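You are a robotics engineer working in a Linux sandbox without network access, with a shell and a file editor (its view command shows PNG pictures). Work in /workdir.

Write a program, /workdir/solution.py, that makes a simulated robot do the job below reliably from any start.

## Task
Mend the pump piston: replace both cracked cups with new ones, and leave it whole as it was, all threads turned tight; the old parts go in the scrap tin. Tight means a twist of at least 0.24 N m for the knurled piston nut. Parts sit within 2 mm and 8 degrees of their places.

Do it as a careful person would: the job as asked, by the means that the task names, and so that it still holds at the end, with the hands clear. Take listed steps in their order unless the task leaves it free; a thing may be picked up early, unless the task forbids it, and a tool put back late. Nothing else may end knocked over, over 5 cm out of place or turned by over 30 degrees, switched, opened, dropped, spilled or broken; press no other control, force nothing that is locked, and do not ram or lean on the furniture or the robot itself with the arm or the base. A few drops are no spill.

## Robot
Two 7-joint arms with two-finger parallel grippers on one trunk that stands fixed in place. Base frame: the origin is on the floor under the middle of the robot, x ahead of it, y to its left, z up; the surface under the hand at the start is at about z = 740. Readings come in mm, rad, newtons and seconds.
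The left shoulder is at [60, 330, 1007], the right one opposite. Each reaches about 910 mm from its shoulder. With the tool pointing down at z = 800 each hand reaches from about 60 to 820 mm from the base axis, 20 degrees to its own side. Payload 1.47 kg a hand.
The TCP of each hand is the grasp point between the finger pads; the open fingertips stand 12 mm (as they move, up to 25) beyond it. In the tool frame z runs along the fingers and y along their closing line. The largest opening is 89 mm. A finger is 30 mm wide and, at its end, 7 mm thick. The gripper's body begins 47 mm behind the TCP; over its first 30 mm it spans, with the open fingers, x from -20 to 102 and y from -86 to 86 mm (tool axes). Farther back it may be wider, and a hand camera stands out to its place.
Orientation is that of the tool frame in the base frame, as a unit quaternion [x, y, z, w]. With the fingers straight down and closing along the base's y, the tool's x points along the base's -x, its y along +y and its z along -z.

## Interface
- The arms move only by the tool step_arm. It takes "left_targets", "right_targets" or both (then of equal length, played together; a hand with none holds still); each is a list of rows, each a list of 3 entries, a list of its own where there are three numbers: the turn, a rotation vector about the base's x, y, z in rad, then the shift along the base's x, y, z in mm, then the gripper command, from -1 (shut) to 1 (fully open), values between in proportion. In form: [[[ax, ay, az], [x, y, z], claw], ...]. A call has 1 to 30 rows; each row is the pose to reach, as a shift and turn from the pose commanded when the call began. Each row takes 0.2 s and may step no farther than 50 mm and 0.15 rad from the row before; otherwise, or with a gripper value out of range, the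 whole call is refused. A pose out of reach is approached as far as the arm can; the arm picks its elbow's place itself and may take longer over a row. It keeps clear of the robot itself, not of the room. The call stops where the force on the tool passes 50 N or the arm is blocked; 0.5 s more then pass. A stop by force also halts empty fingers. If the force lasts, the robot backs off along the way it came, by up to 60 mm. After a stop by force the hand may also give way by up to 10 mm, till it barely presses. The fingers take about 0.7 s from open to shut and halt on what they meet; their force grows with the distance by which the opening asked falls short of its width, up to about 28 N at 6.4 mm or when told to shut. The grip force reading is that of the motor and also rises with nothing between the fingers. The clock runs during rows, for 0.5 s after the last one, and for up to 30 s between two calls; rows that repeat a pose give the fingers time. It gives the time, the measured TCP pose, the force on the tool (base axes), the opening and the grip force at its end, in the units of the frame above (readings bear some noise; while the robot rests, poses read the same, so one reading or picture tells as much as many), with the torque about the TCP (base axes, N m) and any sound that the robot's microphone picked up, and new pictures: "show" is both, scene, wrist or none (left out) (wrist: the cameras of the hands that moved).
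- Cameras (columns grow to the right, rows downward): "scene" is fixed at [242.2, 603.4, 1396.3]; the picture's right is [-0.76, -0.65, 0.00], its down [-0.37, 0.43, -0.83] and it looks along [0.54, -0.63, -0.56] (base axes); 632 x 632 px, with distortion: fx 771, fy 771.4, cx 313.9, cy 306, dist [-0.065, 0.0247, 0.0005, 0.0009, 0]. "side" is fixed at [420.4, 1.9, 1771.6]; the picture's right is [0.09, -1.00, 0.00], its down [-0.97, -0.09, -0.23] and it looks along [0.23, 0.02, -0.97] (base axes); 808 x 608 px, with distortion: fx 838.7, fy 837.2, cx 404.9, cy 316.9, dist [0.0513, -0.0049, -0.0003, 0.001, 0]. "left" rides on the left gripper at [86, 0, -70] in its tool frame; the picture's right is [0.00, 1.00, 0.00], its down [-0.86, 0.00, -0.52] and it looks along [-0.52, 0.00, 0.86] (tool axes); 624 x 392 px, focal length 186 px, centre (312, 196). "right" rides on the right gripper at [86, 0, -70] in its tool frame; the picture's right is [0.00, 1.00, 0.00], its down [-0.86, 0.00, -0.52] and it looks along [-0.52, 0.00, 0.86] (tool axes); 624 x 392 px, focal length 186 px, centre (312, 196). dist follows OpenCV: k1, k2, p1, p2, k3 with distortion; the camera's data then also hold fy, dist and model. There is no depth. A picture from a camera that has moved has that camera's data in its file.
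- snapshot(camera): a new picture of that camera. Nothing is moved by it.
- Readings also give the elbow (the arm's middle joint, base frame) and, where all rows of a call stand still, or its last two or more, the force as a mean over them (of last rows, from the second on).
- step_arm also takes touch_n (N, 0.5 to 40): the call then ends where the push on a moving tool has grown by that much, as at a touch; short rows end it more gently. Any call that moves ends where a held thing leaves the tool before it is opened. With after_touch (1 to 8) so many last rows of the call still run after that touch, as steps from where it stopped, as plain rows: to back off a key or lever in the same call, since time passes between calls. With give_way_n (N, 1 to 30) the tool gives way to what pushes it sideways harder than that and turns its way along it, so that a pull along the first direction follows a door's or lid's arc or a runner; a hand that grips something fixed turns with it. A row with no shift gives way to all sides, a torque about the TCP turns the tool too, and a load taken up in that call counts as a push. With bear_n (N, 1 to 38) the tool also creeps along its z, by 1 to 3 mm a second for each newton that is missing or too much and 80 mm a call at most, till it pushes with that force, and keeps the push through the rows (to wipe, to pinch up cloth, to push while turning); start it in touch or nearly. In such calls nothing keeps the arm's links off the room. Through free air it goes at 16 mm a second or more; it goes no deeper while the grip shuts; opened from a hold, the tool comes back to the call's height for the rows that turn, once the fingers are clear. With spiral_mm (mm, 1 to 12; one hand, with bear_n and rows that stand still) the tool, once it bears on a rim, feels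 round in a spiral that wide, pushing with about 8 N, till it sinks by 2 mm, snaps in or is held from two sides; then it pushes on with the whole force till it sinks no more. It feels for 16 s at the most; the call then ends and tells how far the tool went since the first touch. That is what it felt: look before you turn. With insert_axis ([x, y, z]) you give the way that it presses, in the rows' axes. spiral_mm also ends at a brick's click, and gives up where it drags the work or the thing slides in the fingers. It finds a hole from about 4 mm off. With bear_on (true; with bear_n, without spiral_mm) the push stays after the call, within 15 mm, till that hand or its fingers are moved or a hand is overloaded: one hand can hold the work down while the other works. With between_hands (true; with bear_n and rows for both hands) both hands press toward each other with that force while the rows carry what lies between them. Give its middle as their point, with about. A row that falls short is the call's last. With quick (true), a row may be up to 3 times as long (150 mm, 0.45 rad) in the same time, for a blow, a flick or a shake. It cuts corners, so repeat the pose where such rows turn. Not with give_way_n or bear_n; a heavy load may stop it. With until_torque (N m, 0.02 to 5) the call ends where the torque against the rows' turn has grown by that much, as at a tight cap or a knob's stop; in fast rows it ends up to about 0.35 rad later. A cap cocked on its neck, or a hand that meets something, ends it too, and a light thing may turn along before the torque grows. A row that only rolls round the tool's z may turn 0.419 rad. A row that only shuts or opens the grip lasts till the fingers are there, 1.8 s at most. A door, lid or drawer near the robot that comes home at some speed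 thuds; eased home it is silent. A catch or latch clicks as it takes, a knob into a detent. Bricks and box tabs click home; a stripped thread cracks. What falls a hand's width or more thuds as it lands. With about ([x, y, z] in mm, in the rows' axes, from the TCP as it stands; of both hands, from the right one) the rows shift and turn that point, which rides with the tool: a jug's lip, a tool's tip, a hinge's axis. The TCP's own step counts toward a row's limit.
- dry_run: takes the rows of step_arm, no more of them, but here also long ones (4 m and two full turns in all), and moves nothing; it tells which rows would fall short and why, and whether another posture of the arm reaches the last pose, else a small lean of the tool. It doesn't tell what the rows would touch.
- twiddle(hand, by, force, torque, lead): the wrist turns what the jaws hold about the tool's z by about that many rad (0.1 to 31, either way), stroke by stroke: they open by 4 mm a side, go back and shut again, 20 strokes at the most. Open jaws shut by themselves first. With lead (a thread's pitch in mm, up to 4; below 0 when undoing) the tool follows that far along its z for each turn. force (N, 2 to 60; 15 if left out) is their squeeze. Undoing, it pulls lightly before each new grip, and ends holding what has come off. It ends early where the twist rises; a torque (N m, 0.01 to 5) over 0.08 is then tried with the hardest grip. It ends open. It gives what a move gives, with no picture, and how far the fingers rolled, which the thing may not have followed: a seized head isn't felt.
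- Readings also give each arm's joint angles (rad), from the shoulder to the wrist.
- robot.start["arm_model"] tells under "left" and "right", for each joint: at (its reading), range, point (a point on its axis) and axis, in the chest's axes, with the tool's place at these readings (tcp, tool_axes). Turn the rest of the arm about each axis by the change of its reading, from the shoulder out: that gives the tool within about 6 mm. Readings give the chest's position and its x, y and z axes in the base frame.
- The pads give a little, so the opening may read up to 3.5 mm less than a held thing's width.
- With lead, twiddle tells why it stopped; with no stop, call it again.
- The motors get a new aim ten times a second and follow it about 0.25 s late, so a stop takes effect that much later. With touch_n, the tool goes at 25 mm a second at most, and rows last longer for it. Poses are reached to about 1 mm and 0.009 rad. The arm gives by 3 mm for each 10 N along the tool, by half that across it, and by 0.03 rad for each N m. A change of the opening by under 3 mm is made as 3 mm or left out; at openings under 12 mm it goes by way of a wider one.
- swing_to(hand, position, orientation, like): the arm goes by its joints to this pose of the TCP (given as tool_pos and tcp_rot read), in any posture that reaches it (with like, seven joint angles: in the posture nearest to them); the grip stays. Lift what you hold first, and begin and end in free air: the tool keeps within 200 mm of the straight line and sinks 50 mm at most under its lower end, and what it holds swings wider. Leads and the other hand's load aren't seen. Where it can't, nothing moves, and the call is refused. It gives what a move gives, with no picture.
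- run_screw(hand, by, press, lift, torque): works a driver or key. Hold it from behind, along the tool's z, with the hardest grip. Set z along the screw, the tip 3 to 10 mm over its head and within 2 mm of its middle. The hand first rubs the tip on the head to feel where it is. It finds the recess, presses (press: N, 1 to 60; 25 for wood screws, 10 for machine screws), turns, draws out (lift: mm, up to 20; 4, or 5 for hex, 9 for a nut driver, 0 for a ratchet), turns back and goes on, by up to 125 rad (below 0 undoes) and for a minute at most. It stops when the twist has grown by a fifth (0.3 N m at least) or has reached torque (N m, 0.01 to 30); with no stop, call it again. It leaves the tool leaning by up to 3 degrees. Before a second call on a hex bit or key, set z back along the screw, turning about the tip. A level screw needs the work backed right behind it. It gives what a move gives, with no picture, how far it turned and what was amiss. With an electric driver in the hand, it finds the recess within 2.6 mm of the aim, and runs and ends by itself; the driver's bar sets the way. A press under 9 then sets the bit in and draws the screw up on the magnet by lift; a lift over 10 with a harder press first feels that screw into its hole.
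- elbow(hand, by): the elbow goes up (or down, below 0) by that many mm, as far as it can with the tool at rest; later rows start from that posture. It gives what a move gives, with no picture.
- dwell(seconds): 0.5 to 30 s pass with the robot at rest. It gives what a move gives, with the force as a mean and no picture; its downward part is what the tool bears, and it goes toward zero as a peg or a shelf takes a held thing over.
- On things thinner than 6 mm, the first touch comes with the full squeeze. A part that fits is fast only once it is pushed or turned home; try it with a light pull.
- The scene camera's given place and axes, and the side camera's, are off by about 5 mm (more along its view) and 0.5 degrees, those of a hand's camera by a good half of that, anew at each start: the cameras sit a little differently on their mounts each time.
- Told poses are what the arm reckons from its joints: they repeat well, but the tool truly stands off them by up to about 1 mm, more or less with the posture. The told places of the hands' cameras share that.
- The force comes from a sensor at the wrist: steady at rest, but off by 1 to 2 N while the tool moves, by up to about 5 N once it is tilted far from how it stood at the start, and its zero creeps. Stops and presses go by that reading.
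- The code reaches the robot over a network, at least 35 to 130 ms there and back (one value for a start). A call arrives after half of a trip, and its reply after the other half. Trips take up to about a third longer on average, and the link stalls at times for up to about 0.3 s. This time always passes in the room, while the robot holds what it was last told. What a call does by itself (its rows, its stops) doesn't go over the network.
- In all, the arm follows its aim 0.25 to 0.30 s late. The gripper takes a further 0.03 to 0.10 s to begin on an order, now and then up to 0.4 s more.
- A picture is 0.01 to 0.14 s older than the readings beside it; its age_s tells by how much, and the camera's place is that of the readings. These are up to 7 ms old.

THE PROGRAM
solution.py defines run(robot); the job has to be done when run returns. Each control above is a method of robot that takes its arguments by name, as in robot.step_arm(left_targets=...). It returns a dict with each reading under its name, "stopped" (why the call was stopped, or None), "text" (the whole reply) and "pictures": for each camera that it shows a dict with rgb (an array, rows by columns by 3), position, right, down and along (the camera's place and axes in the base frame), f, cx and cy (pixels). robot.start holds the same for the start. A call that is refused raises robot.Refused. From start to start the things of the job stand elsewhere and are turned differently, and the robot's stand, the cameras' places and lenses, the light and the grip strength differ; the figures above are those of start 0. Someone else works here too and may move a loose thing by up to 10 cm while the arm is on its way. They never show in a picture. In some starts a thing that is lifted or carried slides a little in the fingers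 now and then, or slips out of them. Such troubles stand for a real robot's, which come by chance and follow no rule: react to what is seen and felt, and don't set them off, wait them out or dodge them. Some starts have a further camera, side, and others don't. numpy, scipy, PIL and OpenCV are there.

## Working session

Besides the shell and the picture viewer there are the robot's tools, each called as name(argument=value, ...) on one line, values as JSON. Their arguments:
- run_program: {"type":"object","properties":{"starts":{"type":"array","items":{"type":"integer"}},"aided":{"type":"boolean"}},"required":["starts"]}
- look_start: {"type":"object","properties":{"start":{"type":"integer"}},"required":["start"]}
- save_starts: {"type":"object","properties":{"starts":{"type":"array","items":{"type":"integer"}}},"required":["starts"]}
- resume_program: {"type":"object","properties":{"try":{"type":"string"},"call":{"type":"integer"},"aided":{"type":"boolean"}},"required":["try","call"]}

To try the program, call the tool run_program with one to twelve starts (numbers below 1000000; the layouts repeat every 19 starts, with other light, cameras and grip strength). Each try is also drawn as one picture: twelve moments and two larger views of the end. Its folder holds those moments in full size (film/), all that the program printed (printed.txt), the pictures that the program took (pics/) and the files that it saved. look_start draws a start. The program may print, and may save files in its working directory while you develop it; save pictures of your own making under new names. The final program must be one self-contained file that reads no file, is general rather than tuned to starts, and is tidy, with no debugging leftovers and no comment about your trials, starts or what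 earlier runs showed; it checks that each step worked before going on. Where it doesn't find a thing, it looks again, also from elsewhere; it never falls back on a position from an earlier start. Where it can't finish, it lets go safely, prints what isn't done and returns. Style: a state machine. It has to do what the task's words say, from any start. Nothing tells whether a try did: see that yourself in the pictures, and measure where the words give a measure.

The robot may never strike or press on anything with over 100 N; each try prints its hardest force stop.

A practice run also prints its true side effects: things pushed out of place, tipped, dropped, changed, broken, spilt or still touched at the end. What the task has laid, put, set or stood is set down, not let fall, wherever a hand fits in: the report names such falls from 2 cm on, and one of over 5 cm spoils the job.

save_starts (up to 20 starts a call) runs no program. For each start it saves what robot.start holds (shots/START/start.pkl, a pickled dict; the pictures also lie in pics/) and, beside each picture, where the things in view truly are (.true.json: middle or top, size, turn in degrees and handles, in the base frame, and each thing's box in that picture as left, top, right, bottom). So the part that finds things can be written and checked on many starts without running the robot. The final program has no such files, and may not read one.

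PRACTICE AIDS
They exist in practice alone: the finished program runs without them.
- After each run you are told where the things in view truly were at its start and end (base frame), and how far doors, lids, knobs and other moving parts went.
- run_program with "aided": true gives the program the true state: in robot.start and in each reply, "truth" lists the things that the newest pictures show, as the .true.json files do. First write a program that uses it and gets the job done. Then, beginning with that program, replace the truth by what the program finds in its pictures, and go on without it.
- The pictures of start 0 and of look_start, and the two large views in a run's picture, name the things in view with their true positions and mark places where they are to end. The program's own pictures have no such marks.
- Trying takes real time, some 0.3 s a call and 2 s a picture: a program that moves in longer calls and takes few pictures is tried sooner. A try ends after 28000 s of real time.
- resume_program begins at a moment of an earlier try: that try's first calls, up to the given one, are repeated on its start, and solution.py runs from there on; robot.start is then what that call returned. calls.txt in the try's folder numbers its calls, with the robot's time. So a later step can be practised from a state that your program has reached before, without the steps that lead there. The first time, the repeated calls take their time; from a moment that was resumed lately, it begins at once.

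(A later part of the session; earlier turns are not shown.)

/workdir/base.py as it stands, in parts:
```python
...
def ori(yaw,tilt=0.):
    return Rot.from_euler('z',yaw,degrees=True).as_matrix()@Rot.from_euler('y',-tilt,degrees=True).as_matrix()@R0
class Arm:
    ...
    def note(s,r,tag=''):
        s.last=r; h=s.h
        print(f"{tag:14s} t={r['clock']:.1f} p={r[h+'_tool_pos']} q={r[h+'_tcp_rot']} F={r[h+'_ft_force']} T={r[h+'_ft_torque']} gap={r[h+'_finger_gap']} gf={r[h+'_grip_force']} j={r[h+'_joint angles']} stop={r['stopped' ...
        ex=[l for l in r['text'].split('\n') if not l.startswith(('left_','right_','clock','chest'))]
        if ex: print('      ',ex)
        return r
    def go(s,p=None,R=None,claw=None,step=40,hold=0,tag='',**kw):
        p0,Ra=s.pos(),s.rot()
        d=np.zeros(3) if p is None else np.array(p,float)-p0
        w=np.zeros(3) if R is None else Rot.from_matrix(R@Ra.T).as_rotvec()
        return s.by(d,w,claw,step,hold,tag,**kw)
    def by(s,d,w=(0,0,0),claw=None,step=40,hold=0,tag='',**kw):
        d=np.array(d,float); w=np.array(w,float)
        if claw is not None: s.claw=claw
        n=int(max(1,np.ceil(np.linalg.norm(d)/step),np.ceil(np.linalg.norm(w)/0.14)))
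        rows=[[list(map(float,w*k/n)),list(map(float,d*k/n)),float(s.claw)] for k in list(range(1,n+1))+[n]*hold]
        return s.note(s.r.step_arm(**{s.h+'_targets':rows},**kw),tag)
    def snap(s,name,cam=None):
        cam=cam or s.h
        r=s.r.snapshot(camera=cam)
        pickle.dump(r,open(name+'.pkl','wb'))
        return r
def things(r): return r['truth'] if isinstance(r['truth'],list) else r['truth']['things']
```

```bash
cd /workdir; ls -R runs | head -80; cut -c1-700 runs/002_start2/printed.txt | head -70
```

```text
runs:
002_start2

runs/002_start2:
a0.pkl
a1.pkl
a2.pkl
a3.pkl
a4.pkl
a5.pkl
a6.pkl
a7.pkl
a8.pkl
c-0.5.pkl
c-1.pkl
c0.25.pkl
c0.5.pkl
c0.pkl
c1.pkl
calls.txt
film
film.png
pics
printed.txt
s0.pkl
solution.py

runs/002_start2/film:
00_0s.png
01_7s.png
02_12s.png
03_19s.png
04_25s.png
05_27s.png
06_27s.png
07_32s.png
08_38s.png
09_43s.png
10_48s.png
11_49s.png

runs/002_start2/pics:
000_left.json
000_left.png
000_right.json
000_right.png
000_scene.json
000_scene.png
000_side.json
000_side.png
033_right.json
033_right.png
035_right.json
035_right.png
037_right.json
037_right.png
040_right.json
040_right.png
042_right.json
042_right.png
045_right.json
045_right.png
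050_right.json
050_right.png
051_scene.json
051_scene.png
056_right.json
056_right.png
059_right.json
059_right.png
062_right.json
062_right.png
065_right.json
065_right.png
068_right.json
068_right.png
072_right.json
072_right.png
075_right.json
075_right.png
[{'name': 'new cup', 'centre': [477.0, 23.0, 747.0], 'size': [52.0, 51.0, 15.0], 'yaw': -108.0, 'tilt': 0, 'foot_top_z': [740.0, 755.0]}, {'name': 'piston spacer', 'centre': [600.0, -10.0, 830.0], 'size': [39.0, 37.0, 23.0], 'yaw': -90.0, 'tilt': 0, 'foot_top_z': [819.0, 842.0]}, {'name': 'new cup', 'centre': [599.0, 219.0, 747.0], 'size': [52.0, 51.0, 15.0], 'yaw': -17.0, 'tilt': 0, 'foot_top_z': [740.0, 755.0]}, {'name': 'piston follower', 'centre': [600.0, -10.0, 857.0], 'size': [39.0, 37.0, 23.0], 'yaw': -90.0, 'tilt': 0, 'foot_top_z': [846.0, 869.0]}, {'name': 'knurled piston nut', 'centre': [600.0, -10.0, 876.0], 'size': [36.0, 36.0, 15.0], 'yaw': -90.0, 'tilt': 0, 'foot_top_z': [869.0
left 760 680 {'stopped': None, 'text': 'every row is in reach', 'every row is in reach': '', 'truth': [{'name': 'new cup', 'centre': [477.0, 23.0, 747.0], 'size': [52.0, 51.0, 15.0], 'yaw': -108.0, 'tilt': 0, 'foot_top_z': [740.0, 755.0]}, {'name': 'piston spacer', 'centre': [600.0, -10.0, 830.0], 'size': [39.0, 37.0, 23.0], 'yaw': -90.0, 'tilt': 0, 'foot_top_z': [819.0, 842.0]}, {'name': 'new cup', 'centre': [599.0, 219.0, 747.0], 'size': [52.0, 51.0, 15.0], 'yaw': -17.0, 'tilt': 0, 'foot_top_z': [740.0, 755.0]}, {'name': 'piston follower', 'centre': [600.0, -10.0, 857.0], 'size': [39.0, 37.0, 23.0], 'yaw': -90.0, 'tilt': 0, 'foot_top_z': [846.0, 869.0]}, {'name': 'knurled piston nut', 'cen
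left 760 700 {'stopped': None, 'text': 'every row is in reach', 'every row is in reach': '', 'truth': [{'name': 'new cup', 'centre': [477.0, 23.0, 747.0], 'size': [52.0, 51.0, 15.0], 'yaw': -108.0, 'tilt': 0, 'foot_top_z': [740.0, 755.0]}, {'name': 'piston spacer', 'centre': [600.0, -10.0, 830.0], 'size': [39.0, 37.0, 23.0], 'yaw': -90.0, 'tilt': 0, 'foot_top_z': [819.0, 842.0]}, {'name': 'new cup', 'centre': [599.0, 219.0, 747.0], 'size': [52.0, 51.0, 15.0], 'yaw': -17.0, 'tilt': 0, 'foot_top_z': [740.0, 755.0]}, {'name': 'piston follower', 'centre': [600.0, -10.0, 857.0], 'size': [39.0, 37.0, 23.0], 'yaw': -90.0, 'tilt': 0, 'foot_top_z': [846.0, 869.0]}, {'name': 'knurled piston nut', 'cen
left 760 710 {'stopped': None, 'text': 'every row is in reach', 'every row is in reach': '', 'truth': [{'name': 'new cup', 'centre': [477.0, 23.0, 747.0], 'size': [52.0, 51.0, 15.0], 'yaw': -108.0, 'tilt': 0, 'foot_top_z': [740.0, 755.0]}, {'name': 'piston spacer', 'centre': [600.0, -10.0, 830.0], 'size': [39.0, 37.0, 23.0], 'yaw': -90.0, 'tilt': 0, 'foot_top_z': [819.0, 842.0]}, {'name': 'new cup', 'centre': [599.0, 219.0, 747.0], 'size': [52.0, 51.0, 15.0], 'yaw': -17.0, 'tilt': 0, 'foot_top_z': [740.0, 755.0]}, {'name': 'piston follower', 'centre': [600.0, -10.0, 857.0], 'size': [39.0, 37.0, 23.0], 'yaw': -90.0, 'tilt': 0, 'foot_top_z': [846.0, 869.0]}, {'name': 'knurled piston nut', 'cen
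left 760 720 {'stopped': None, 'text': 'every row is in reach', 'every row is in reach': '', 'truth': [{'name': 'new cup', 'centre': [477.0, 23.0, 747.0], 'size': [52.0, 51.0, 15.0], 'yaw': -108.0, 'tilt': 0, 'foot_top_z': [740.0, 755.0]}, {'name': 'piston spacer', 'centre': [600.0, -10.0, 830.0], 'size': [39.0, 37.0, 23.0], 'yaw': -90.0, 'tilt': 0, 'foot_top_z': [819.0, 842.0]}, {'name': 'new cup', 'centre': [599.0, 219.0, 747.0], 'size': [52.0, 51.0, 15.0], 'yaw': -17.0, 'tilt': 0, 'foot_top_z': [740.0, 755.0]}, {'name': 'piston follower', 'centre': [600.0, -10.0, 857.0], 'size': [39.0, 37.0, 23.0], 'yaw': -90.0, 'tilt': 0, 'foot_top_z': [846.0, 869.0]}, {'name': 'knurled piston nut', 'cen
left 760 730 {'stopped': None, 'text': 'left hand would fall short: row 1 (row 1: the arm is stretched; short by 6.0 mm and 0.0 rad; no clear posture reaches the last pose from here; it does with the tool turned by [0.0, -0.262, 0.0] rad about the base axes)', 'left hand would fall short': 'row 1 (row 1: the arm is stretched; short by 6.0 mm and 0.0 rad; no clear posture reaches the last pose from here; it does with the tool turned by [0.0, -0.262, 0.0] rad about the base axes)', 'truth': [{'name': 'new cup', 'centre': [477.0, 23.0, 747.0], 'size': [52.0, 51.0, 15.0], 'yaw': -108.0, 'tilt': 0, 'foot_top_z': [740.0, 755.0]}, {'name': 'piston spacer', 'centre': [600.0, -10.0, 830.0], 'size': [
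left 900 680 {'stopped': None, 'text': 'every row is in reach', 'every row is in reach': '', 'truth': [{'name': 'new cup', 'centre': [477.0, 23.0, 747.0], 'size': [52.0, 51.0, 15.0], 'yaw': -108.0, 'tilt': 0, 'foot_top_z': [740.0, 755.0]}, {'name': 'piston spacer', 'centre': [600.0, -10.0, 830.0], 'size': [39.0, 37.0, 23.0], 'yaw': -90.0, 'tilt': 0, 'foot_top_z': [819.0, 842.0]}, {'name': 'new cup', 'centre': [599.0, 219.0, 747.0], 'size': [52.0, 51.0, 15.0], 'yaw': -17.0, 'tilt': 0, 'foot_top_z': [740.0, 755.0]}, {'name': 'piston follower', 'centre': [600.0, -10.0, 857.0], 'size': [39.0, 37.0, 23.0], 'yaw': -90.0, 'tilt': 0, 'foot_top_z': [846.0, 869.0]}, {'name': 'knurled piston nut', 'cen
left 900 700 {'stopped': None, 'text': 'every row is in reach', 'every row is in reach': '', 'truth': [{'name': 'new cup', 'centre': [477.0, 23.0, 747.0], 'size': [52.0, 51.0, 15.0], 'yaw': -108.0, 'tilt': 0, 'foot_top_z': [740.0, 755.0]}, {'name': 'piston spacer', 'centre': [600.0, -10.0, 830.0], 'size': [39.0, 37.0, 23.0], 'yaw': -90.0, 'tilt': 0, 'foot_top_z': [819.0, 842.0]}, {'name': 'new cup', 'centre': [599.0, 219.0, 747.0], 'size': [52.0, 51.0, 15.0], 'yaw': -17.0, 'tilt': 0, 'foot_top_z': [740.0, 755.0]}, {'name': 'piston follower', 'centre': [600.0, -10.0, 857.0], 'size': [39.0, 37.0, 23.0], 'yaw': -90.0, 'tilt': 0, 'foot_top_z': [846.0, 869.0]}, {'name': 'knurled piston nut', 'cen
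left 900 710 {'stopped': None, 'text': 'every row is in reach', 'every row is in reach': '', 'truth': [{'name': 'new cup', 'centre': [477.0, 23.0, 747.0], 'size': [52.0, 51.0, 15.0], 'yaw': -108.0, 'tilt': 0, 'foot_top_z': [740.0, 755.0]}, {'name': 'piston spacer', 'centre': [600.0, -10.0, 830.0], 'size': [39.0, 37.0, 23.0], 'yaw': -90.0, 'tilt': 0, 'foot_top_z': [819.0, 842.0]}, {'name': 'new cup', 'centre': [599.0, 219.0, 747.0], 'size': [52.0, 51.0, 15.0], 'yaw': -17.0, 'tilt': 0, 'foot_top_z': [740.0, 755.0]}, {'name': 'piston follower', 'centre': [600.0, -10.0, 857.0], 'size': [39.0, 37.0, 23.0], 'yaw': -90.0, 'tilt': 0, 'foot_top_z': [846.0, 869.0]}, {'name': 'knurled piston nut', 'cen
left 900 720 {'stopped': None, 'text': 'left hand would fall short: row 1 (row 1: the arm is stretched; short by 13.0 mm and 0.0 rad; no clear posture reaches the last pose from here; it does with the tool turned by [0.0, -0.262, 0.0] rad about the base axes)', 'left hand would fall short': 'row 1 (row 1: the arm is stretched; short by 13.0 mm and 0.0 rad; no clear posture reaches the last pose from here; it does with the tool turned by [0.0, -0.262, 0.0] rad about the base axes)', 'truth': [{'name': 'new cup', 'centre': [477.0, 23.0, 747.0], 'size': [52.0, 51.0, 15.0], 'yaw': -108.0, 'tilt': 0, 'foot_top_z': [740.0, 755.0]}, {'name': 'piston spacer', 'centre': [600.0, -10.0, 830.0], 'size':
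left 900 730 {'stopped': None, 'text': 'left hand would fall short: row 1 (row 1: the arm is stretched; short by 27.0 mm and 0.0 rad; no clear posture reaches the last pose from here; it does with the tool turned by [0.0, -0.524, 0.0] rad about the base axes)', 'left hand would fall short': 'row 1 (row 1: the arm is stretched; short by 27.0 mm and 0.0 rad; no clear posture reaches the last pose from here; it does with the tool turned by [0.0, -0.524, 0.0] rad about the base axes)', 'truth': [{'name': 'new cup', 'centre': [477.0, 23.0, 747.0], 'size': [52.0, 51.0, 15.0], 'yaw': -108.0, 'tilt': 0, 'foot_top_z': [740.0, 755.0]}, {'name': 'piston spacer', 'centre': [600.0, -10.0, 830.0], 'size':
left 960 680 {'stopped': None, 'text': 'every row is in reach', 'every row is in reach': '', 'truth': [{'name': 'new cup', 'centre': [477.0, 23.0, 747.0], 'size': [52.0, 51.0, 15.0], 'yaw': -108.0, 'tilt': 0, 'foot_top_z': [740.0, 755.0]}, {'name': 'piston spacer', 'centre': [600.0, -10.0, 830.0], 'size': [39.0, 37.0, 23.0], 'yaw': -90.0, 'tilt': 0, 'foot_top_z': [819.0, 842.0]}, {'name': 'new cup', 'centre': [599.0, 219.0, 747.0], 'size': [52.0, 51.0, 15.0], 'yaw': -17.0, 'tilt': 0, 'foot_top_z': [740.0, 755.0]}, {'name': 'piston follower', 'centre': [600.0, -10.0, 857.0], 'size': [39.0, 37.0, 23.0], 'yaw': -90.0, 'tilt': 0, 'foot_top_z': [846.0, 869.0]}, {'name': 'knurled piston nut', 'cen
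left 960 700 {'stopped': None, 'text': 'left hand would fall short: row 1 (row 1: the arm is stretched; short by 8.0 mm and 0.0 rad; no clear posture reaches the last pose from here; it does with the tool turned by [0.0, -0.262, 0.0] rad about the base axes)', 'left hand would fall short': 'row 1 (row 1: the arm is stretched; short by 8.0 mm and 0.0 rad; no clear posture reaches the last pose from here; it does with the tool turned by [0.0, -0.262, 0.0] rad about the base axes)', 'truth': [{'name': 'new cup', 'centre': [477.0, 23.0, 747.0], 'size': [52.0, 51.0, 15.0], 'yaw': -108.0, 'tilt': 0, 'foot_top_z': [740.0, 755.0]}, {'name': 'piston spacer', 'centre': [600.0, -10.0, 830.0], 'size': [
left 960 710 {'stopped': None, 'text': 'left hand would fall short: row 1 (row 1: the arm is stretched; short by 21.0 mm and 0.0 rad; no clear posture reaches the last pose from here; it does with the tool turned by [0.0, -0.262, 0.0] rad about the base axes)', 'left hand would fall short': 'row 1 (row 1: the arm is stretched; short by 21.0 mm and 0.0 rad; no clear posture reaches the last pose from here; it does with the tool turned by [0.0, -0.262, 0.0] rad about the base axes)', 'truth': [{'name': 'new cup', 'centre': [477.0, 23.0, 747.0], 'size': [52.0, 51.0, 15.0], 'yaw': -108.0, 'tilt': 0, 'foot_top_z': [740.0, 755.0]}, {'name': 'piston spacer', 'centre': [600.0, -10.0, 830.0], 'size':
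left 960 720 {'stopped': None, 'text': 'left hand would fall short: row 1 (row 1: the arm is stretched; short by 34.0 mm and 0.0 rad; no clear posture reaches the last pose from here; it does with the tool turned by [0.0, -0.524, 0.0] rad about the base axes)', 'left hand would fall short': 'row 1 (row 1: the arm is stretched; short by 34.0 mm and 0.0 rad; no clear posture reaches the last pose from here; it does with the tool turned by [0.0, -0.524, 0.0] rad about the base axes)', 'truth': [{'name': 'new cup', 'centre': [477.0, 23.0, 747.0], 'size': [52.0, 51.0, 15.0], 'yaw': -108.0, 'tilt': 0, 'foot_top_z': [740.0, 755.0]}, {'name': 'piston spacer', 'centre': [600.0, -10.0, 830.0], 'size':
left 960 730 {'stopped': None, 'text': 'left hand would fall short: row 1 (row 1: the arm is stretched; short by 46.0 mm and 0.0 rad; no clear posture reaches the last pose from here; it does with the tool turned by [0.0, -0.524, 0.0] rad about the base axes)', 'left hand would fall short': 'row 1 (row 1: the arm is stretched; short by 46.0 mm and 0.0 rad; no clear posture reaches the last pose from here; it does with the tool turned by [0.0, -0.524, 0.0] rad about the base axes)', 'truth': [{'name': 'new cup', 'centre': [477.0, 23.0, 747.0], 'size': [52.0, 51.0, 15.0], 'yaw': -108.0, 'tilt': 0, 'foot_top_z': [740.0, 755.0]}, {'name': 'piston spacer', 'centre': [600.0, -10.0, 830.0], 'size':
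right 760 680 {'stopped': None, 'text': 'every row is in reach', 'every row is in reach': '', 'truth': [{'name': 'new cup', 'centre': [477.0, 23.0, 747.0], 'size': [52.0, 51.0, 15.0], 'yaw': -108.0, 'tilt': 0, 'foot_top_z': [740.0, 755.0]}, {'name': 'piston spacer', 'centre': [600.0, -10.0, 830.0], 'size': [39.0, 37.0, 23.0], 'yaw': -90.0, 'tilt': 0, 'foot_top_z': [819.0, 842.0]}, {'name': 'new cup', 'centre': [599.0, 219.0, 747.0], 'size': [52.0, 51.0, 15.0], 'yaw': -17.0, 'tilt': 0, 'foot_top_z': [740.0, 755.0]}, {'name': 'piston follower', 'centre': [600.0, -10.0, 857.0], 'size': [39.0, 37.0, 23.0], 'yaw': -90.0, 'tilt': 0, 'foot_top_z': [846.0, 869.0]}, {'name': 'knurled piston nut', 'ce
right 760 700 {'stopped': None, 'text': 'every row is in reach', 'every row is in reach': '', 'truth': [{'name': 'new cup', 'centre': [477.0, 23.0, 747.0], 'size': [52.0, 51.0, 15.0], 'yaw': -108.0, 'tilt': 0, 'foot_top_z': [740.0, 755.0]}, {'name': 'piston spacer', 'centre': [600.0, -10.0, 830.0], 'size': [39.0, 37.0, 23.0], 'yaw': -90.0, 'tilt': 0, 'foot_top_z': [819.0, 842.0]}, {'name': 'new cup', 'centre': [599.0, 219.0, 747.0], 'size': [52.0, 51.0, 15.0], 'yaw': -17.0, 'tilt': 0, 'foot_top_z': [740.0, 755.0]}, {'name': 'piston follower', 'centre': [600.0, -10.0, 857.0], 'size': [39.0, 37.0, 23.0], 'yaw': -90.0, 'tilt': 0, 'foot_top_z': [846.0, 869.0]}, {'name': 'knurled piston nut', 'ce
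right 760 710 {'stopped': None, 'text': 'every row is in reach', 'every row is in reach': '', 'truth': [{'name': 'new cup', 'centre': [477.0, 23.0, 747.0], 'size': [52.0, 51.0, 15.0], 'yaw': -108.0, 'tilt': 0, 'foot_top_z': [740.0, 755.0]}, {'name': 'piston spacer', 'centre': [600.0, -10.0, 830.0], 'size': [39.0, 37.0, 23.0], 'yaw': -90.0, 'tilt': 0, 'foot_top_z': [819.0, 842.0]}, {'name': 'new cup', 'centre': [599.0, 219.0, 747.0], 'size': [52.0, 51.0, 15.0], 'yaw': -17.0, 'tilt': 0, 'foot_top_z': [740.0, 755.0]}, {'name': 'piston follower', 'centre': [600.0, -10.0, 857.0], 'size': [39.0, 37.0, 23.0], 'yaw': -90.0, 'tilt': 0, 'foot_top_z': [846.0, 869.0]}, {'name': 'knurled piston nut', 'ce
right 760 720 {'stopped': None, 'text': 'every row is in reach', 'every row is in reach': '', 'truth': [{'name': 'new cup', 'centre': [477.0, 23.0, 747.0], 'size': [52.0, 51.0, 15.0], 'yaw': -108.0, 'tilt': 0, 'foot_top_z': [740.0, 755.0]}, {'name': 'piston spacer', 'centre': [600.0, -10.0, 830.0], 'size': [39.0, 37.0, 23.0], 'yaw': -90.0, 'tilt': 0, 'foot_top_z': [819.0, 842.0]}, {'name': 'new cup', 'centre': [599.0, 219.0, 747.0], 'size': [52.0, 51.0, 15.0], 'yaw': -17.0, 'tilt': 0, 'foot_top_z': [740.0, 755.0]}, {'name': 'piston follower', 'centre': [600.0, -10.0, 857.0], 'size': [39.0, 37.0, 23.0], 'yaw': -90.0, 'tilt': 0, 'foot_top_z': [846.0, 869.0]}, {'name': 'knurled piston nut', 'ce
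right 760 730 {'stopped': None, 'text': 'right hand would fall short: row 1 (row 1: the arm is stretched; short by 6.0 mm and 0.0 rad; no clear posture reaches the last pose from here; it does with the tool turned by [0.192, -0.192, 0.0] rad about the base axes)', 'right hand would fall short': 'row 1 (row 1: the arm is stretched; short by 6.0 mm and 0.0 rad; no clear posture reaches the last pose from here; it does with the tool turned by [0.192, -0.192, 0.0] rad about the base axes)', 'truth': [{'name': 'new cup', 'centre': [477.0, 23.0, 747.0], 'size': [52.0, 51.0, 15.0], 'yaw': -108.0, 'tilt': 0, 'foot_top_z': [740.0, 755.0]}, {'name': 'piston spacer', 'centre': [600.0, -10.0, 830.0], 's
right 900 680 {'stopped': None, 'text': 'every row is in reach', 'every row is in reach': '', 'truth': [{'name': 'new cup', 'centre': [477.0, 23.0, 747.0], 'size': [52.0, 51.0, 15.0], 'yaw': -108.0, 'tilt': 0, 'foot_top_z': [740.0, 755.0]}, {'name': 'piston spacer', 'centre': [600.0, -10.0, 830.0], 'size': [39.0, 37.0, 23.0], 'yaw': -90.0, 'tilt': 0, 'foot_top_z': [819.0, 842.0]}, {'name': 'new cup', 'centre': [599.0, 219.0, 747.0], 'size': [52.0, 51.0, 15.0], 'yaw': -17.0, 'tilt': 0, 'foot_top_z': [740.0, 755.0]}, {'name': 'piston follower', 'centre': [600.0, -10.0, 857.0], 'size': [39.0, 37.0, 23.0], 'yaw': -90.0, 'tilt': 0, 'foot_top_z': [846.0, 869.0]}, {'name': 'knurled piston nut', 'ce
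right 900 700 {'stopped': None, 'text': 'every row is in reach', 'every row is in reach': '', 'truth': [{'name': 'new cup', 'centre': [477.0, 23.0, 747.0], 'size': [52.0, 51.0, 15.0], 'yaw': -108.0, 'tilt': 0, 'foot_top_z': [740.0, 755.0]}, {'name': 'piston spacer', 'centre': [600.0, -10.0, 830.0], 'size': [39.0, 37.0, 23.0], 'yaw': -90.0, 'tilt': 0, 'foot_top_z': [819.0, 842.0]}, {'name': 'new cup', 'centre': [599.0, 219.0, 747.0], 'size': [52.0, 51.0, 15.0], 'yaw': -17.0, 'tilt': 0, 'foot_top_z': [740.0, 755.0]}, {'name': 'piston follower', 'centre': [600.0, -10.0, 857.0], 'size': [39.0, 37.0, 23.0], 'yaw': -90.0, 'tilt': 0, 'foot_top_z': [846.0, 869.0]}, {'name': 'knurled piston nut', 'ce
right 900 710 {'stopped': None, 'text': 'every row is in reach', 'every row is in reach': '', 'truth': [{'name': 'new cup', 'centre': [477.0, 23.0, 747.0], 'size': [52.0, 51.0, 15.0], 'yaw': -108.0, 'tilt': 0, 'foot_top_z': [740.0, 755.0]}, {'name': 'piston spacer', 'centre': [600.0, -10.0, 830.0], 'size': [39.0, 37.0, 23.0], 'yaw': -90.0, 'tilt': 0, 'foot_top_z': [819.0, 842.0]}, {'name': 'new cup', 'centre': [599.0, 219.0, 747.0], 'size': [52.0, 51.0, 15.0], 'yaw': -17.0, 'tilt': 0, 'foot_top_z': [740.0, 755.0]}, {'name': 'piston follower', 'centre': [600.0, -10.0, 857.0], 'size': [39.0, 37.0, 23.0], 'yaw': -90.0, 'tilt': 0, 'foot_top_z': [846.0, 869.0]}, {'name': 'knurled piston nut', 'ce
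right 900 720 {'stopped': None, 'text': 'right hand would fall short: row 1 (row 1: the arm is stretched; short by 13.0 mm and 0.0 rad; no clear posture reaches the last pose from here; it does with the tool turned by [0.192, -0.192, 0.0] rad about the base axes)', 'right hand would fall short': 'row 1 (row 1: the arm is stretched; short by 13.0 mm and 0.0 rad; no clear posture reaches the last pose from here; it does with the tool turned by [0.192, -0.192, 0.0] rad about the base axes)', 'truth': [{'name': 'new cup', 'centre': [477.0, 23.0, 747.0], 'size': [52.0, 51.0, 15.0], 'yaw': -108.0, 'tilt': 0, 'foot_top_z': [740.0, 755.0]}, {'name': 'piston spacer', 'centre': [600.0, -10.0, 830.0], 
right 900 730 {'stopped': None, 'text': 'right hand would fall short: row 1 (row 1: the arm is stretched; short by 26.0 mm and 0.0 rad; no clear posture reaches the last pose from here; it does with the tool turned by [0.367, -0.367, 0.0] rad about the base axes)', 'right hand would fall short': 'row 1 (row 1: the arm is stretched; short by 26.0 mm and 0.0 rad; no clear posture reaches the last pose from here; it does with the tool turned by [0.367, -0.367, 0.0] rad about the base axes)', 'truth': [{'name': 'new cup', 'centre': [477.0, 23.0, 747.0], 'size': [52.0, 51.0, 15.0], 'yaw': -108.0, 'tilt': 0, 'foot_top_z': [740.0, 755.0]}, {'name': 'piston spacer', 'centre': [600.0, -10.0, 830.0], 
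right 960 680 {'stopped': None, 'text': 'every row is in reach', 'every row is in reach': '', 'truth': [{'name': 'new cup', 'centre': [477.0, 23.0, 747.0], 'size': [52.0, 51.0, 15.0], 'yaw': -108.0, 'tilt': 0, 'foot_top_z': [740.0, 755.0]}, {'name': 'piston spacer', 'centre': [600.0, -10.0, 830.0], 'size': [39.0, 37.0, 23.0], 'yaw': -90.0, 'tilt': 0, 'foot_top_z': [819.0, 842.0]}, {'name': 'new cup', 'centre': [599.0, 219.0, 747.0], 'size': [52.0, 51.0, 15.0], 'yaw': -17.0, 'tilt': 0, 'foot_top_z': [740.0, 755.0]}, {'name': 'piston follower', 'centre': [600.0, -10.0, 857.0], 'size': [39.0, 37.0, 23.0], 'yaw': -90.0, 'tilt': 0, 'foot_top_z': [846.0, 869.0]}, {'name': 'knurled piston nut', 'ce
right 960 700 {'stopped': None, 'text': 'right hand would fall short: row 1 (row 1: the arm is stretched; short by 8.0 mm and 0.0 rad; no clear posture reaches the last pose from here; it does with the tool turned by [0.192, -0.192, 0.0] rad about the base axes)', 'right hand would fall short': 'row 1 (row 1: the arm is stretched; short by 8.0 mm and 0.0 rad; no clear posture reaches the last pose from here; it does with the tool turned by [0.192, -0.192, 0.0] rad about the base axes)', 'truth': [{'name': 'new cup', 'centre': [477.0, 23.0, 747.0], 'size': [52.0, 51.0, 15.0], 'yaw': -108.0, 'tilt': 0, 'foot_top_z': [740.0, 755.0]}, {'name': 'piston spacer', 'centre': [600.0, -10.0, 830.0], 's
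right 960 710 {'stopped': None, 'text': 'right hand would fall short: row 1 (row 1: the arm is stretched; short by 21.0 mm and 0.0 rad; no clear posture reaches the last pose from here; it does with the tool turned by [0.0, -0.262, 0.0] rad about the base axes)', 'right hand would fall short': 'row 1 (row 1: the arm is stretched; short by 21.0 mm and 0.0 rad; no clear posture reaches the last pose from here; it does with the tool turned by [0.0, -0.262, 0.0] rad about the base axes)', 'truth': [{'name': 'new cup', 'centre': [477.0, 23.0, 747.0], 'size': [52.0, 51.0, 15.0], 'yaw': -108.0, 'tilt': 0, 'foot_top_z': [740.0, 755.0]}, {'name': 'piston spacer', 'centre': [600.0, -10.0, 830.0], 'siz
right 960 720 {'stopped': None, 'text': 'right hand would fall short: row 1 (row 1: the arm is stretched; short by 34.0 mm and 0.0 rad; no clear posture reaches the last pose from here; it does with the tool turned by [0.367, -0.367, 0.0] rad about the base axes)', 'right hand would fall short': 'row 1 (row 1: the arm is stretched; short by 34.0 mm and 0.0 rad; no clear posture reaches the last pose from here; it does with the tool turned by [0.367, -0.367, 0.0] rad about the base axes)', 'truth': [{'name': 'new cup', 'centre': [477.0, 23.0, 747.0], 'size': [52.0, 51.0, 15.0], 'yaw': -108.0, 'tilt': 0, 'foot_top_z': [740.0, 755.0]}, {'name': 'piston spacer', 'centre': [600.0, -10.0, 830.0], 
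right 960 730 {'stopped': None, 'text': 'right hand would fall short: row 1 (row 1: the arm is stretched; short by 47.0 mm and 0.0 rad; no clear posture reaches the last pose from here; it does with the tool turned by [0.367, -0.367, 0.0] rad about the base axes)', 'right hand would fall short': 'row 1 (row 1: the arm is stretched; short by 47.0 mm and 0.0 rad; no clear posture reaches the last pose from here; it does with the tool turned by [0.367, -0.367, 0.0] rad about the base axes)', 'truth': [{'name': 'new cup', 'centre': [477.0, 23.0, 747.0], 'size': [52.0, 51.0, 15.0], 'yaw': -108.0, 'tilt': 0, 'foot_top_z': [740.0, 755.0]}, {'name': 'piston spacer', 'centre': [600.0, -10.0, 830.0], 
over           t=6.8 p=[599.5, -9.9, 985.9] q=[0.0, 1.0, 0.001, 0.001] F=[0.2, -0.3, 0.2] T=[0.05, 0.03, 0.01] gap=88.8 gf=0.0 j=[0.939, 0.635, -0.628, 1.211, 0.361, 1.401, -2.796] stop=None
       ["right joints allow a turn about the tool's z of: [6.109, -0.349]"]
dict_keys(['stopped', 'text', 'taken', 'truth', 'pictures'])
taken
over           t=8.8 p=[600.3, -10.2, 922.3] q=[0.0, 1.0, -0.001, 0.0] F=[0.1, -0.2, 0.1] T=[0.02, 0.03, 0.0] gap=88.8 gf=0.1 j=[0.944, 0.658, -0.592, 1.353, 0.368, 1.241, -2.81] stop=None
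       ["right joints allow a turn about the tool's z of: [6.109, -0.349]"]
shut           t=10.4 p=[600.4, -10.1, 924.5] q=[0.0, 1.0, 0.0, 0.0] F=[-0.1, -0.1, 0.1] T=[0.02, 0.0, 0.0] gap=0.0 gf=22.8 j=[0.944, 0.656, -0.592, 1.349, 0.367, 1.246, -2.81] stop=None
       ["right joints allow a turn about the tool's z of: [6.109, -0.349]"]
half           t=12.4 p=[599.6, -9.8, 923.3] q=[0.0, 1.0, 0.0, 0.0] F=[-0.1, -0.1, 0.0] T=[0.02, -0.02, 0.01] gap=44.7 gf=0.1 j=[0.946, 0.656, -0.592, 1.354, 0.367, 1.241, -2.808] stop=None
       ["right joints allow a turn about the tool's z of: [6.109, -0.349]"]
over           t=15.6 p=[599.8, -10.4, 924.3] q=[0.707, 0.707, 0.001, -0.001] F=[-0.1, 0.1, 0.2] T=[-0.02, -0.01, 0.01] gap=88.8 gf=0.0 j=[1.112, 0.756, -0.88, 1.34, 0.583, 1.307, -1.349] stop=None
       ["right joints allow a turn about the tool's z of: [4.538, -1.92]"]
over           t=18.8 p=[600.3, -9.9, 923.8] q=[1.0, -0.001, 0.003, -0.001] F=[0.0, -0.2, 0.1] T=[0.02, 0.0, 0.0] gap=88.8 gf=0.0 j=[1.215, 0.874, -1.103, 1.326, 0.771, 1.386, 0.138] stop=None
       ["right joints allow a turn about the tool's z of: [2.967, -3.491]"]
over           t=22.0 p=[600.0, -9.9, 924.5] q=[0.705, 0.71, -0.001, 0.002] F=[0.3, 0.0, 0.0] T=[0.01, 0.05, 0.01] gap=88.8 gf=0.0 j=[1.101, 0.75, -0.859, 1.335, 0.56, 1.304, -1.344] stop=None
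       ["right joints allow a turn about the tool's z of: [4.538, -1.92]"]
over           t=25.0 p=[600.6, -9.5, 923.2] q=[0.004, 1.0, 0.0, 0.003] F=[0.2, 0.1, 0.2] T=[-0.01, 0.03, 0.0] gap=88.8 gf=0.0 j=[0.963, 0.661, -0.62, 1.356, 0.384, 1.239, -2.812] stop=None
       ["right joints allow a turn about the tool's z of: [6.109, -0.349]"]
over           t=26.7 p=[599.8, -9.4, 886.1] q=[0.0, 1.0, 0.002, -0.002] F=[0.1, 0.1, -0.3] T=[0.0, 0.01, -0.01] gap=88.8 gf=0.1 j=[0.951, 0.691, -0.586, 1.41, 0.4, 1.161, -2.831] stop=None
       ["right joints allow a turn about the tool's z of: [6.109, -0.349]"]
over           t=27.8 p=[599.5, -10.5, 923.0] q=[0.0, 1.0, -0.005, 0.0] F=[-0.1, 0.1, 0.0] T=[-0.02, 0.0, 0.0] gap=88.8 gf=0.2 j=[0.946, 0.658, -0.59, 1.351, 0.36, 1.244, -2.805] stop=None
       ["right joints allow a turn about the tool's z of: [6.109, -0.349]"]
over           t=29.9 p=[480.4, -10.1, 925.3] q=[-0.003, 1.0, 0.004, -0.002] F=[0.3, 0.0, 0.0] T=[0.01, 0.06, -0.01] gap=88.8 gf=0.1 j=[1.272, 0.29, -0.688, 1.873, 0.22, 1.051, -2.653] stop=None
       ["right joints allow a turn about the tool's z of: [6.283, -0.349]"]
over           t=32.2 p=[500.2, -10.7, 843.2] q=[0.003, 0.965, -0.001, 0.262] F=[0.1, -0.1, 0.2] T=[0.01, 0.03, 0.0] gap=88.8 gf=0.1 j=[1.602, 0.403, -0.927, 2.299, -0.234, 0.209, -2.136] stop=None
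       ["right joints allow a turn about the tool's z of: [6.283, -1.222]"]
over           t=33.9 p=[479.6, -10.7, 924.7] q=[-0.002, 1.0, 0.002, 0.0] F=[-0.3, -0.2, 0.0] T=[0.04, -0.04, 0.0] gap=88.8 gf=0.0 j=[1.222, 0.276, -0.627, 1.88, 0.188, 1.044, -2.628] stop=None
       ["right joints allow a turn about the tool's z of: [6.283, -0.524]"]
over           t=36.2 p=[477.1, 23.7, 789.8] q=[0.002, 1.0, 0.0, -0.003] F=[0.6, 0.0, 0.3] T=[0.01, 0.07, -0.01] gap=88.8 gf=0.0 j=[1.164, 0.559, -0.504, 1.902, 0.379, 0.778, -2.69] stop=None
       ["right joints allow a turn about the tool's z of: [6.109, -1.222]"]
claw           t=37.8 p=[477.3, 23.9, 790.0] q=[0.002, 1.0, 0.0, -0.003] F=[0.5, 0.0, 0.4] T=[-0.01, 0.07, 0.0] gap=0.0 gf=21.7 j=[1.164, 0.559, -0.504, 1.902, 0.379, 0.778, -2.69] stop=None
       ["right joints allow a turn about the tool's z of: [6.109, -1.222]"]
claw           t=38.8 p=[477.3, 23.9, 790.0] q=[0.002, 1.0, 0.0, -0.003] F=[0.4, 0.0, 0.3] T=[0.0, 0.05, 0.0] gap=0.0 gf=22.0 j=[1.164, 0.559, -0.504, 1.902, 0.379, 0.778, -2.69] stop=None
       ["right joints allow a turn about the tool's z of: [6.109, -1.222]"]
claw           t=39.8 p=[477.2, 23.9, 790.0] q=[0.002, 1.0, 0.0, -0.003] F=[0.5, 0.0, 0.4] T=[0.01, 0.06, 0.0] gap=21.9 gf=0.1 j=[1.164, 0.559, -0.504, 1.902, 0.379, 0.778, -2.69] stop=None
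       ["right joints allow a turn about the tool's z of: [6.109, -1.222]"]
claw           t=40.8 p=[477.3, 23.9, 790.0] q=[0.002, 1.0, 0.0, -0.003] F=[0.4, 0.1, 0.4] T=[-0.01, 0.05, 0.0] gap=21.9 gf=0.1 j=[1.164, 0.559, -0.504, 1.902, 0.379, 0.778, -2.69] stop=None
       ["right joints allow a turn about the tool's z of: [6.109, -1.222]"]
claw           t=41.9 p=[477.3, 23.9, 790.0] q=[0.002, 1.0, 0.0, -0.003] F=[0.6, 0.0, 0.4] T=[0.01, 0.08, 0.0] gap=44.7 gf=0.1 j=[1.164, 0.559, -0.504, 1.902, 0.379, 0.778, -2.69] stop=None
```

```bash
cd /workdir; cat > tile.py <<'E'
import sys,cv2,numpy as np
# usage: tile.py out cols scale x0,y0,x1,y1 files...
out,cols,sc,box=sys.argv[1],int(sys.argv[2]),float(sys.argv[3]),sys.argv[4]
ims=[]
for f in sys.argv[5:]:
    im=cv2.imread(f)
    if box!='-':
        x0,y0,x1,y1=map(int,box.split(',')); im=im[y0:y1,x0:x1]
    im=cv2.resize(im,None,fx=sc,fy=sc,interpolation=cv2.INTER_CUBIC if sc>1 else cv2.INTER_AREA)
    cv2.putText(im,f.split('/')[-1][:-4],(4,16),0,.55,(0,255,255),1); ims.append(im)
H=max(i.shape[0] for i in ims);W=max(i.shape[1] for i in ims)
ims=[cv2.copyMakeBorder(i,0,H-i.shape[0],0,W-i.shape[1],0) for i in ims]
while len(ims)%cols: ims.append(ims[0]*0)
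cv2.imwrite(out,np.vstack([np.hstack(ims[i:i+cols]) for i in range(0,len(ims),cols)]))
E
p=runs/002_start2/pics; python3 tile.py /tmp/t.png 3 1.6 130,110,494,392 $p/0{33,35,37,40,42,45,50,56,59}_right.png
```

```text
(no output)
```

View /tmp/t.png

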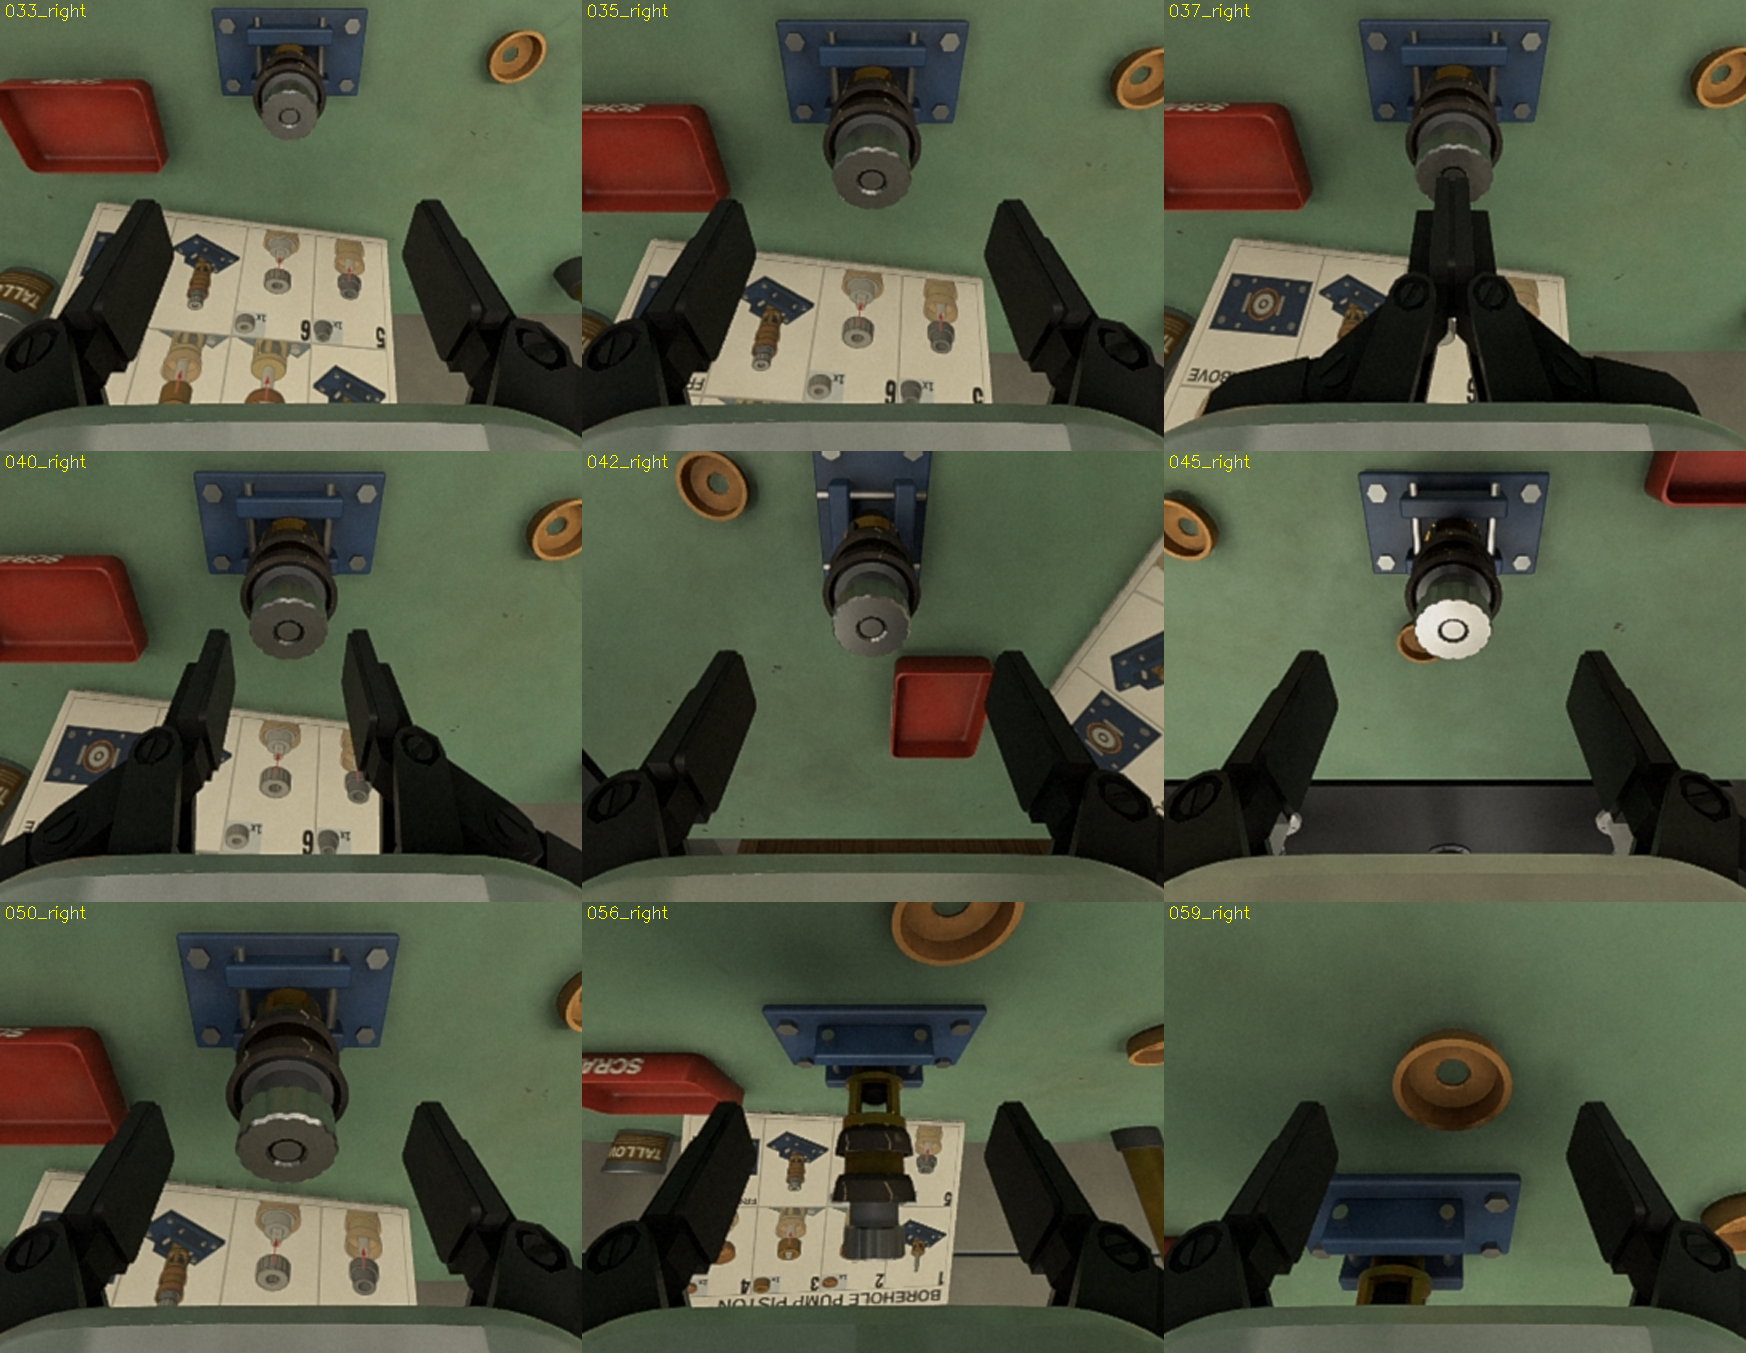

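```bash
cd /workdir; python3 - <<'E'
s=open('base.py').read()
s=s.replace("""        ex=[l for l in r['text'].split('\\n') if not l.startswith(('left_','right_','clock','chest'))]""","""        ex=[l for l in r['text'].split('\\n') if not l.startswith(('left_','right_','clock','chest')) and 'joints allow' not in l]""")
s=s.replace(""" j={r[h+'_joint angles']} stop""",""" j7={r[h+'_joint angles'][6]} stop""")
s+='''
def tip(g):
    y=35.465-(88.9-g)/2
    return 12+np.sqrt(55**2-y*y)-42.04
def cl(g): return float(np.clip(g/44.45-1,-1,1))
def tru(r,*names):
    for t in things(r):
        if any(n in t['name'] for n in names): print('   TRUE',t['name'],t.get('centre'),t.get('yaw'),t.get('tilt'),t.get('foot_top_z'))
'''
open('base.py','w').write(s)
E
cat base.py > solution.py; cat >> solution.py <<'E'
def run(robot):
    P=np.array([600,-10,0.])
    a=Arm(robot,'right')
    Z=np.array([0,0,1.])
    a.go([480,-150,800],ori(-30),claw=cl(36),tag='over')
    a.by([0,0,-45],step=3,touch_n=3,tag='touch')
    a.note(robot.dwell(seconds=1),'dw')
    a.by([0,0,20])
    a.go([480,-150,950],ori(-30),claw=cl(56),tag='over')
    a.go(P+Z*930,ori(-30),tag='over')
    a.go(P+Z*894,ori(-30),hold=2,tag='over')
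    a.go(P+Z*894,ori(-30),hold=2,tag='over')
    tru(a.snap('b0'),'nut')
    a.by([0,0,0],claw=-1,tag='grip')
    a.note(robot.dwell(seconds=1),'dw')
    for k in range(8):
        r=a.note(robot.twiddle(hand='right',by=-6.283,force=30,lead=-1.75),'tw')
        tru(a.snap(f'b{k+1}'),'nut','follower')
        if r['right_finger_gap']<37 and k>0 and 'off' in r['text']: break
    a.claw=-1
    a.by([0,0,30],tag='lift')
    tru(a.snap(f'b9'),'nut','follower')
E
```

```text
(no output)
```

run_program(starts=[2], aided=true)

```text
start 2: the program ran to its end; ended at 311 s after 29 calls; force stops 0; side effects: bp nut is still touched; picture: runs/003_start2/film.png
truly, at the start (base frame, mm): new cup middle [477.0, 23.0, 747.0], turned -108.0 degrees; piston spacer middle [600.0, -10.0, 830.0], turned -90.0 degrees; new cup middle [599.0, 219.0, 747.0], turned -17.0 degrees; piston follower middle [600.0, -10.0, 857.0], turned -90.0 degrees; knurled piston nut middle [600.0, -10.0, 876.0], turned -90.0 degrees; cracked cup middle [600.0, -10.0, 822.0], turned -90.0 degrees; cracked cup middle [600.0, -10.0, 849.0], turned -90.0 degrees; scrap top [680.0, -240.0, 744.0], turned -90.0 degrees
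truly, at the end (base frame, mm): new cup middle [477.0, 23.0, 747.0], turned -108.0 degrees; piston spacer middle [600.0, -10.0, 830.0], turned -90.0 degrees; new cup middle [599.0, 219.0, 747.0], turned -17.0 degrees; piston follower middle [600.0, -10.0, 857.0], turned -90.0 degrees; knurled piston nut middle [600.0, -10.0, 923.0], turned 82.0 degrees; cracked cup middle [600.0, -10.0, 822.0], turned -90.0 degrees; cracked cup middle [600.0, -10.0, 849.0], turned -90.0 degrees; scrap top [680.0, -240.0, 744.0], turned -90.0 degrees; scrap tin middle [680.0, -240.0, 755.0], turned -90.0 degrees; piston leaflet middle [938.0, -87.0, 873.0], turned -101.0 degrees
[600.0, -10.0, 880.0] -87.0 0 [872.0, 887.0]
tw             t=119.6 p=[600.4, -9.5, 900.2] q=[0.254, 0.967, -0.009, -0.01] F=[-0.2, -0.5, -0.1] T=[0.07, -0.04, 0.01] gap=53.7 gf=0.0 j7=-1.972 stop=None
       ['fingers rolled: -6.283', 'strokes: 3']
   TRUE piston follower [600.0, -10.0, 857.0] -90.0 0 [846.0, 869.0]
   TRUE knurled piston nut [600.0, -10.0, 882.0] -86.0 0 [874.0, 889.0]
tw             t=153.8 p=[600.9, -9.4, 902.3] q=[0.253, 0.967, -0.011, -0.009] F=[0.0, -0.5, -0.2] T=[0.07, -0.01, 0.0] gap=53.7 gf=0.0 j7=-1.944 stop=None
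       ['fingers rolled: -6.283', 'strokes: 3']
   TRUE piston follower [600.0, -10.0, 857.0] -90.0 0 [846.0, 869.0]
   TRUE knurled piston nut [600.0, -10.0, 883.0] -86.0 0 [876.0, 891.0]
tw             t=188.0 p=[600.9, -9.3, 903.7] q=[0.25, 0.968, -0.013, -0.004] F=[0.2, -0.5, 0.2] T=[0.07, 0.02, 0.0] gap=53.7 gf=0.0 j7=-1.93 stop=None
       ['fingers rolled: -6.283', 'strokes: 3']
   TRUE piston follower [600.0, -10.0, 857.0] -90.0 0 [846.0, 869.0]
   TRUE knurled piston nut [600.0, -10.0, 885.0] -86.0 0 [878.0, 893.0]
tw             t=222.4 p=[600.4, -9.4, 905.6] q=[0.25, 0.968, -0.008, -0.002] F=[0.2, 0.0, 0.0] T=[0.0, 0.03, 0.0] gap=53.7 gf=0.1 j7=-1.925 stop=None
       ['fingers rolled: -6.283', 'strokes: 3']
   TRUE piston follower [600.0, -10.0, 857.0] -90.0 0 [846.0, 869.0]
   TRUE knurled piston nut [600.0, -10.0, 887.0] -86.0 0 [879.0, 894.0]
tw             t=267.9 p=[600.3, -8.9, 907.6] q=[0.702, 0.712, -0.007, 0.002] F=[0.0, -0.3, 0.2] T=[0.03, 0.0, 0.0] gap=53.7 gf=0.1 j7=-0.934 stop=None
       ['fingers rolled: -6.283', 'strokes: 5']
   TRUE piston follower [600.0, -10.0, 857.0] -90.0 0 [846.0, 869.0]
   TRUE knurled piston nut [600.0, -10.0, 887.0] -123.0 0 [879.0, 894.0]
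tw             t=309.3 p=[600.0, -9.4, 914.0] q=[-0.185, 0.983, -0.004, -0.006] F=[-0.2, -0.1, -0.9] T=[0.02, -0.03, 0.0] gap=35.7 gf=27.5 j7=-2.745 stop=it has come off its thread and is still held
       ['fingers rolled: -6.126', 'strokes: 6', 'stopped: it has come off its thread and is still held']
   TRUE piston follower [600.0, -10.0, 857.0] -90.0 0 [846.0, 869.0]
   TRUE knurled piston nut [600.0, -10.0, 892.0] 82.0 2 [884.0, 900.0]
lift           t=310.4 p=[599.9, -9.2, 944.0] q=[-0.185, 0.983, -0.004, -0.006] F=[0.1, 0.3, -0.6] T=[-0.03, 0.01, 0.0] gap=35.7 gf=27.5 j7=-2.758 stop=None
   TRUE piston follower [600.0, -10.0, 857.0] -90.0 0 [846.0, 869.0]
   TRUE knurled piston nut [599.0, -10.0, 923.0] 82.0 2 [915.0, 931.0]
```

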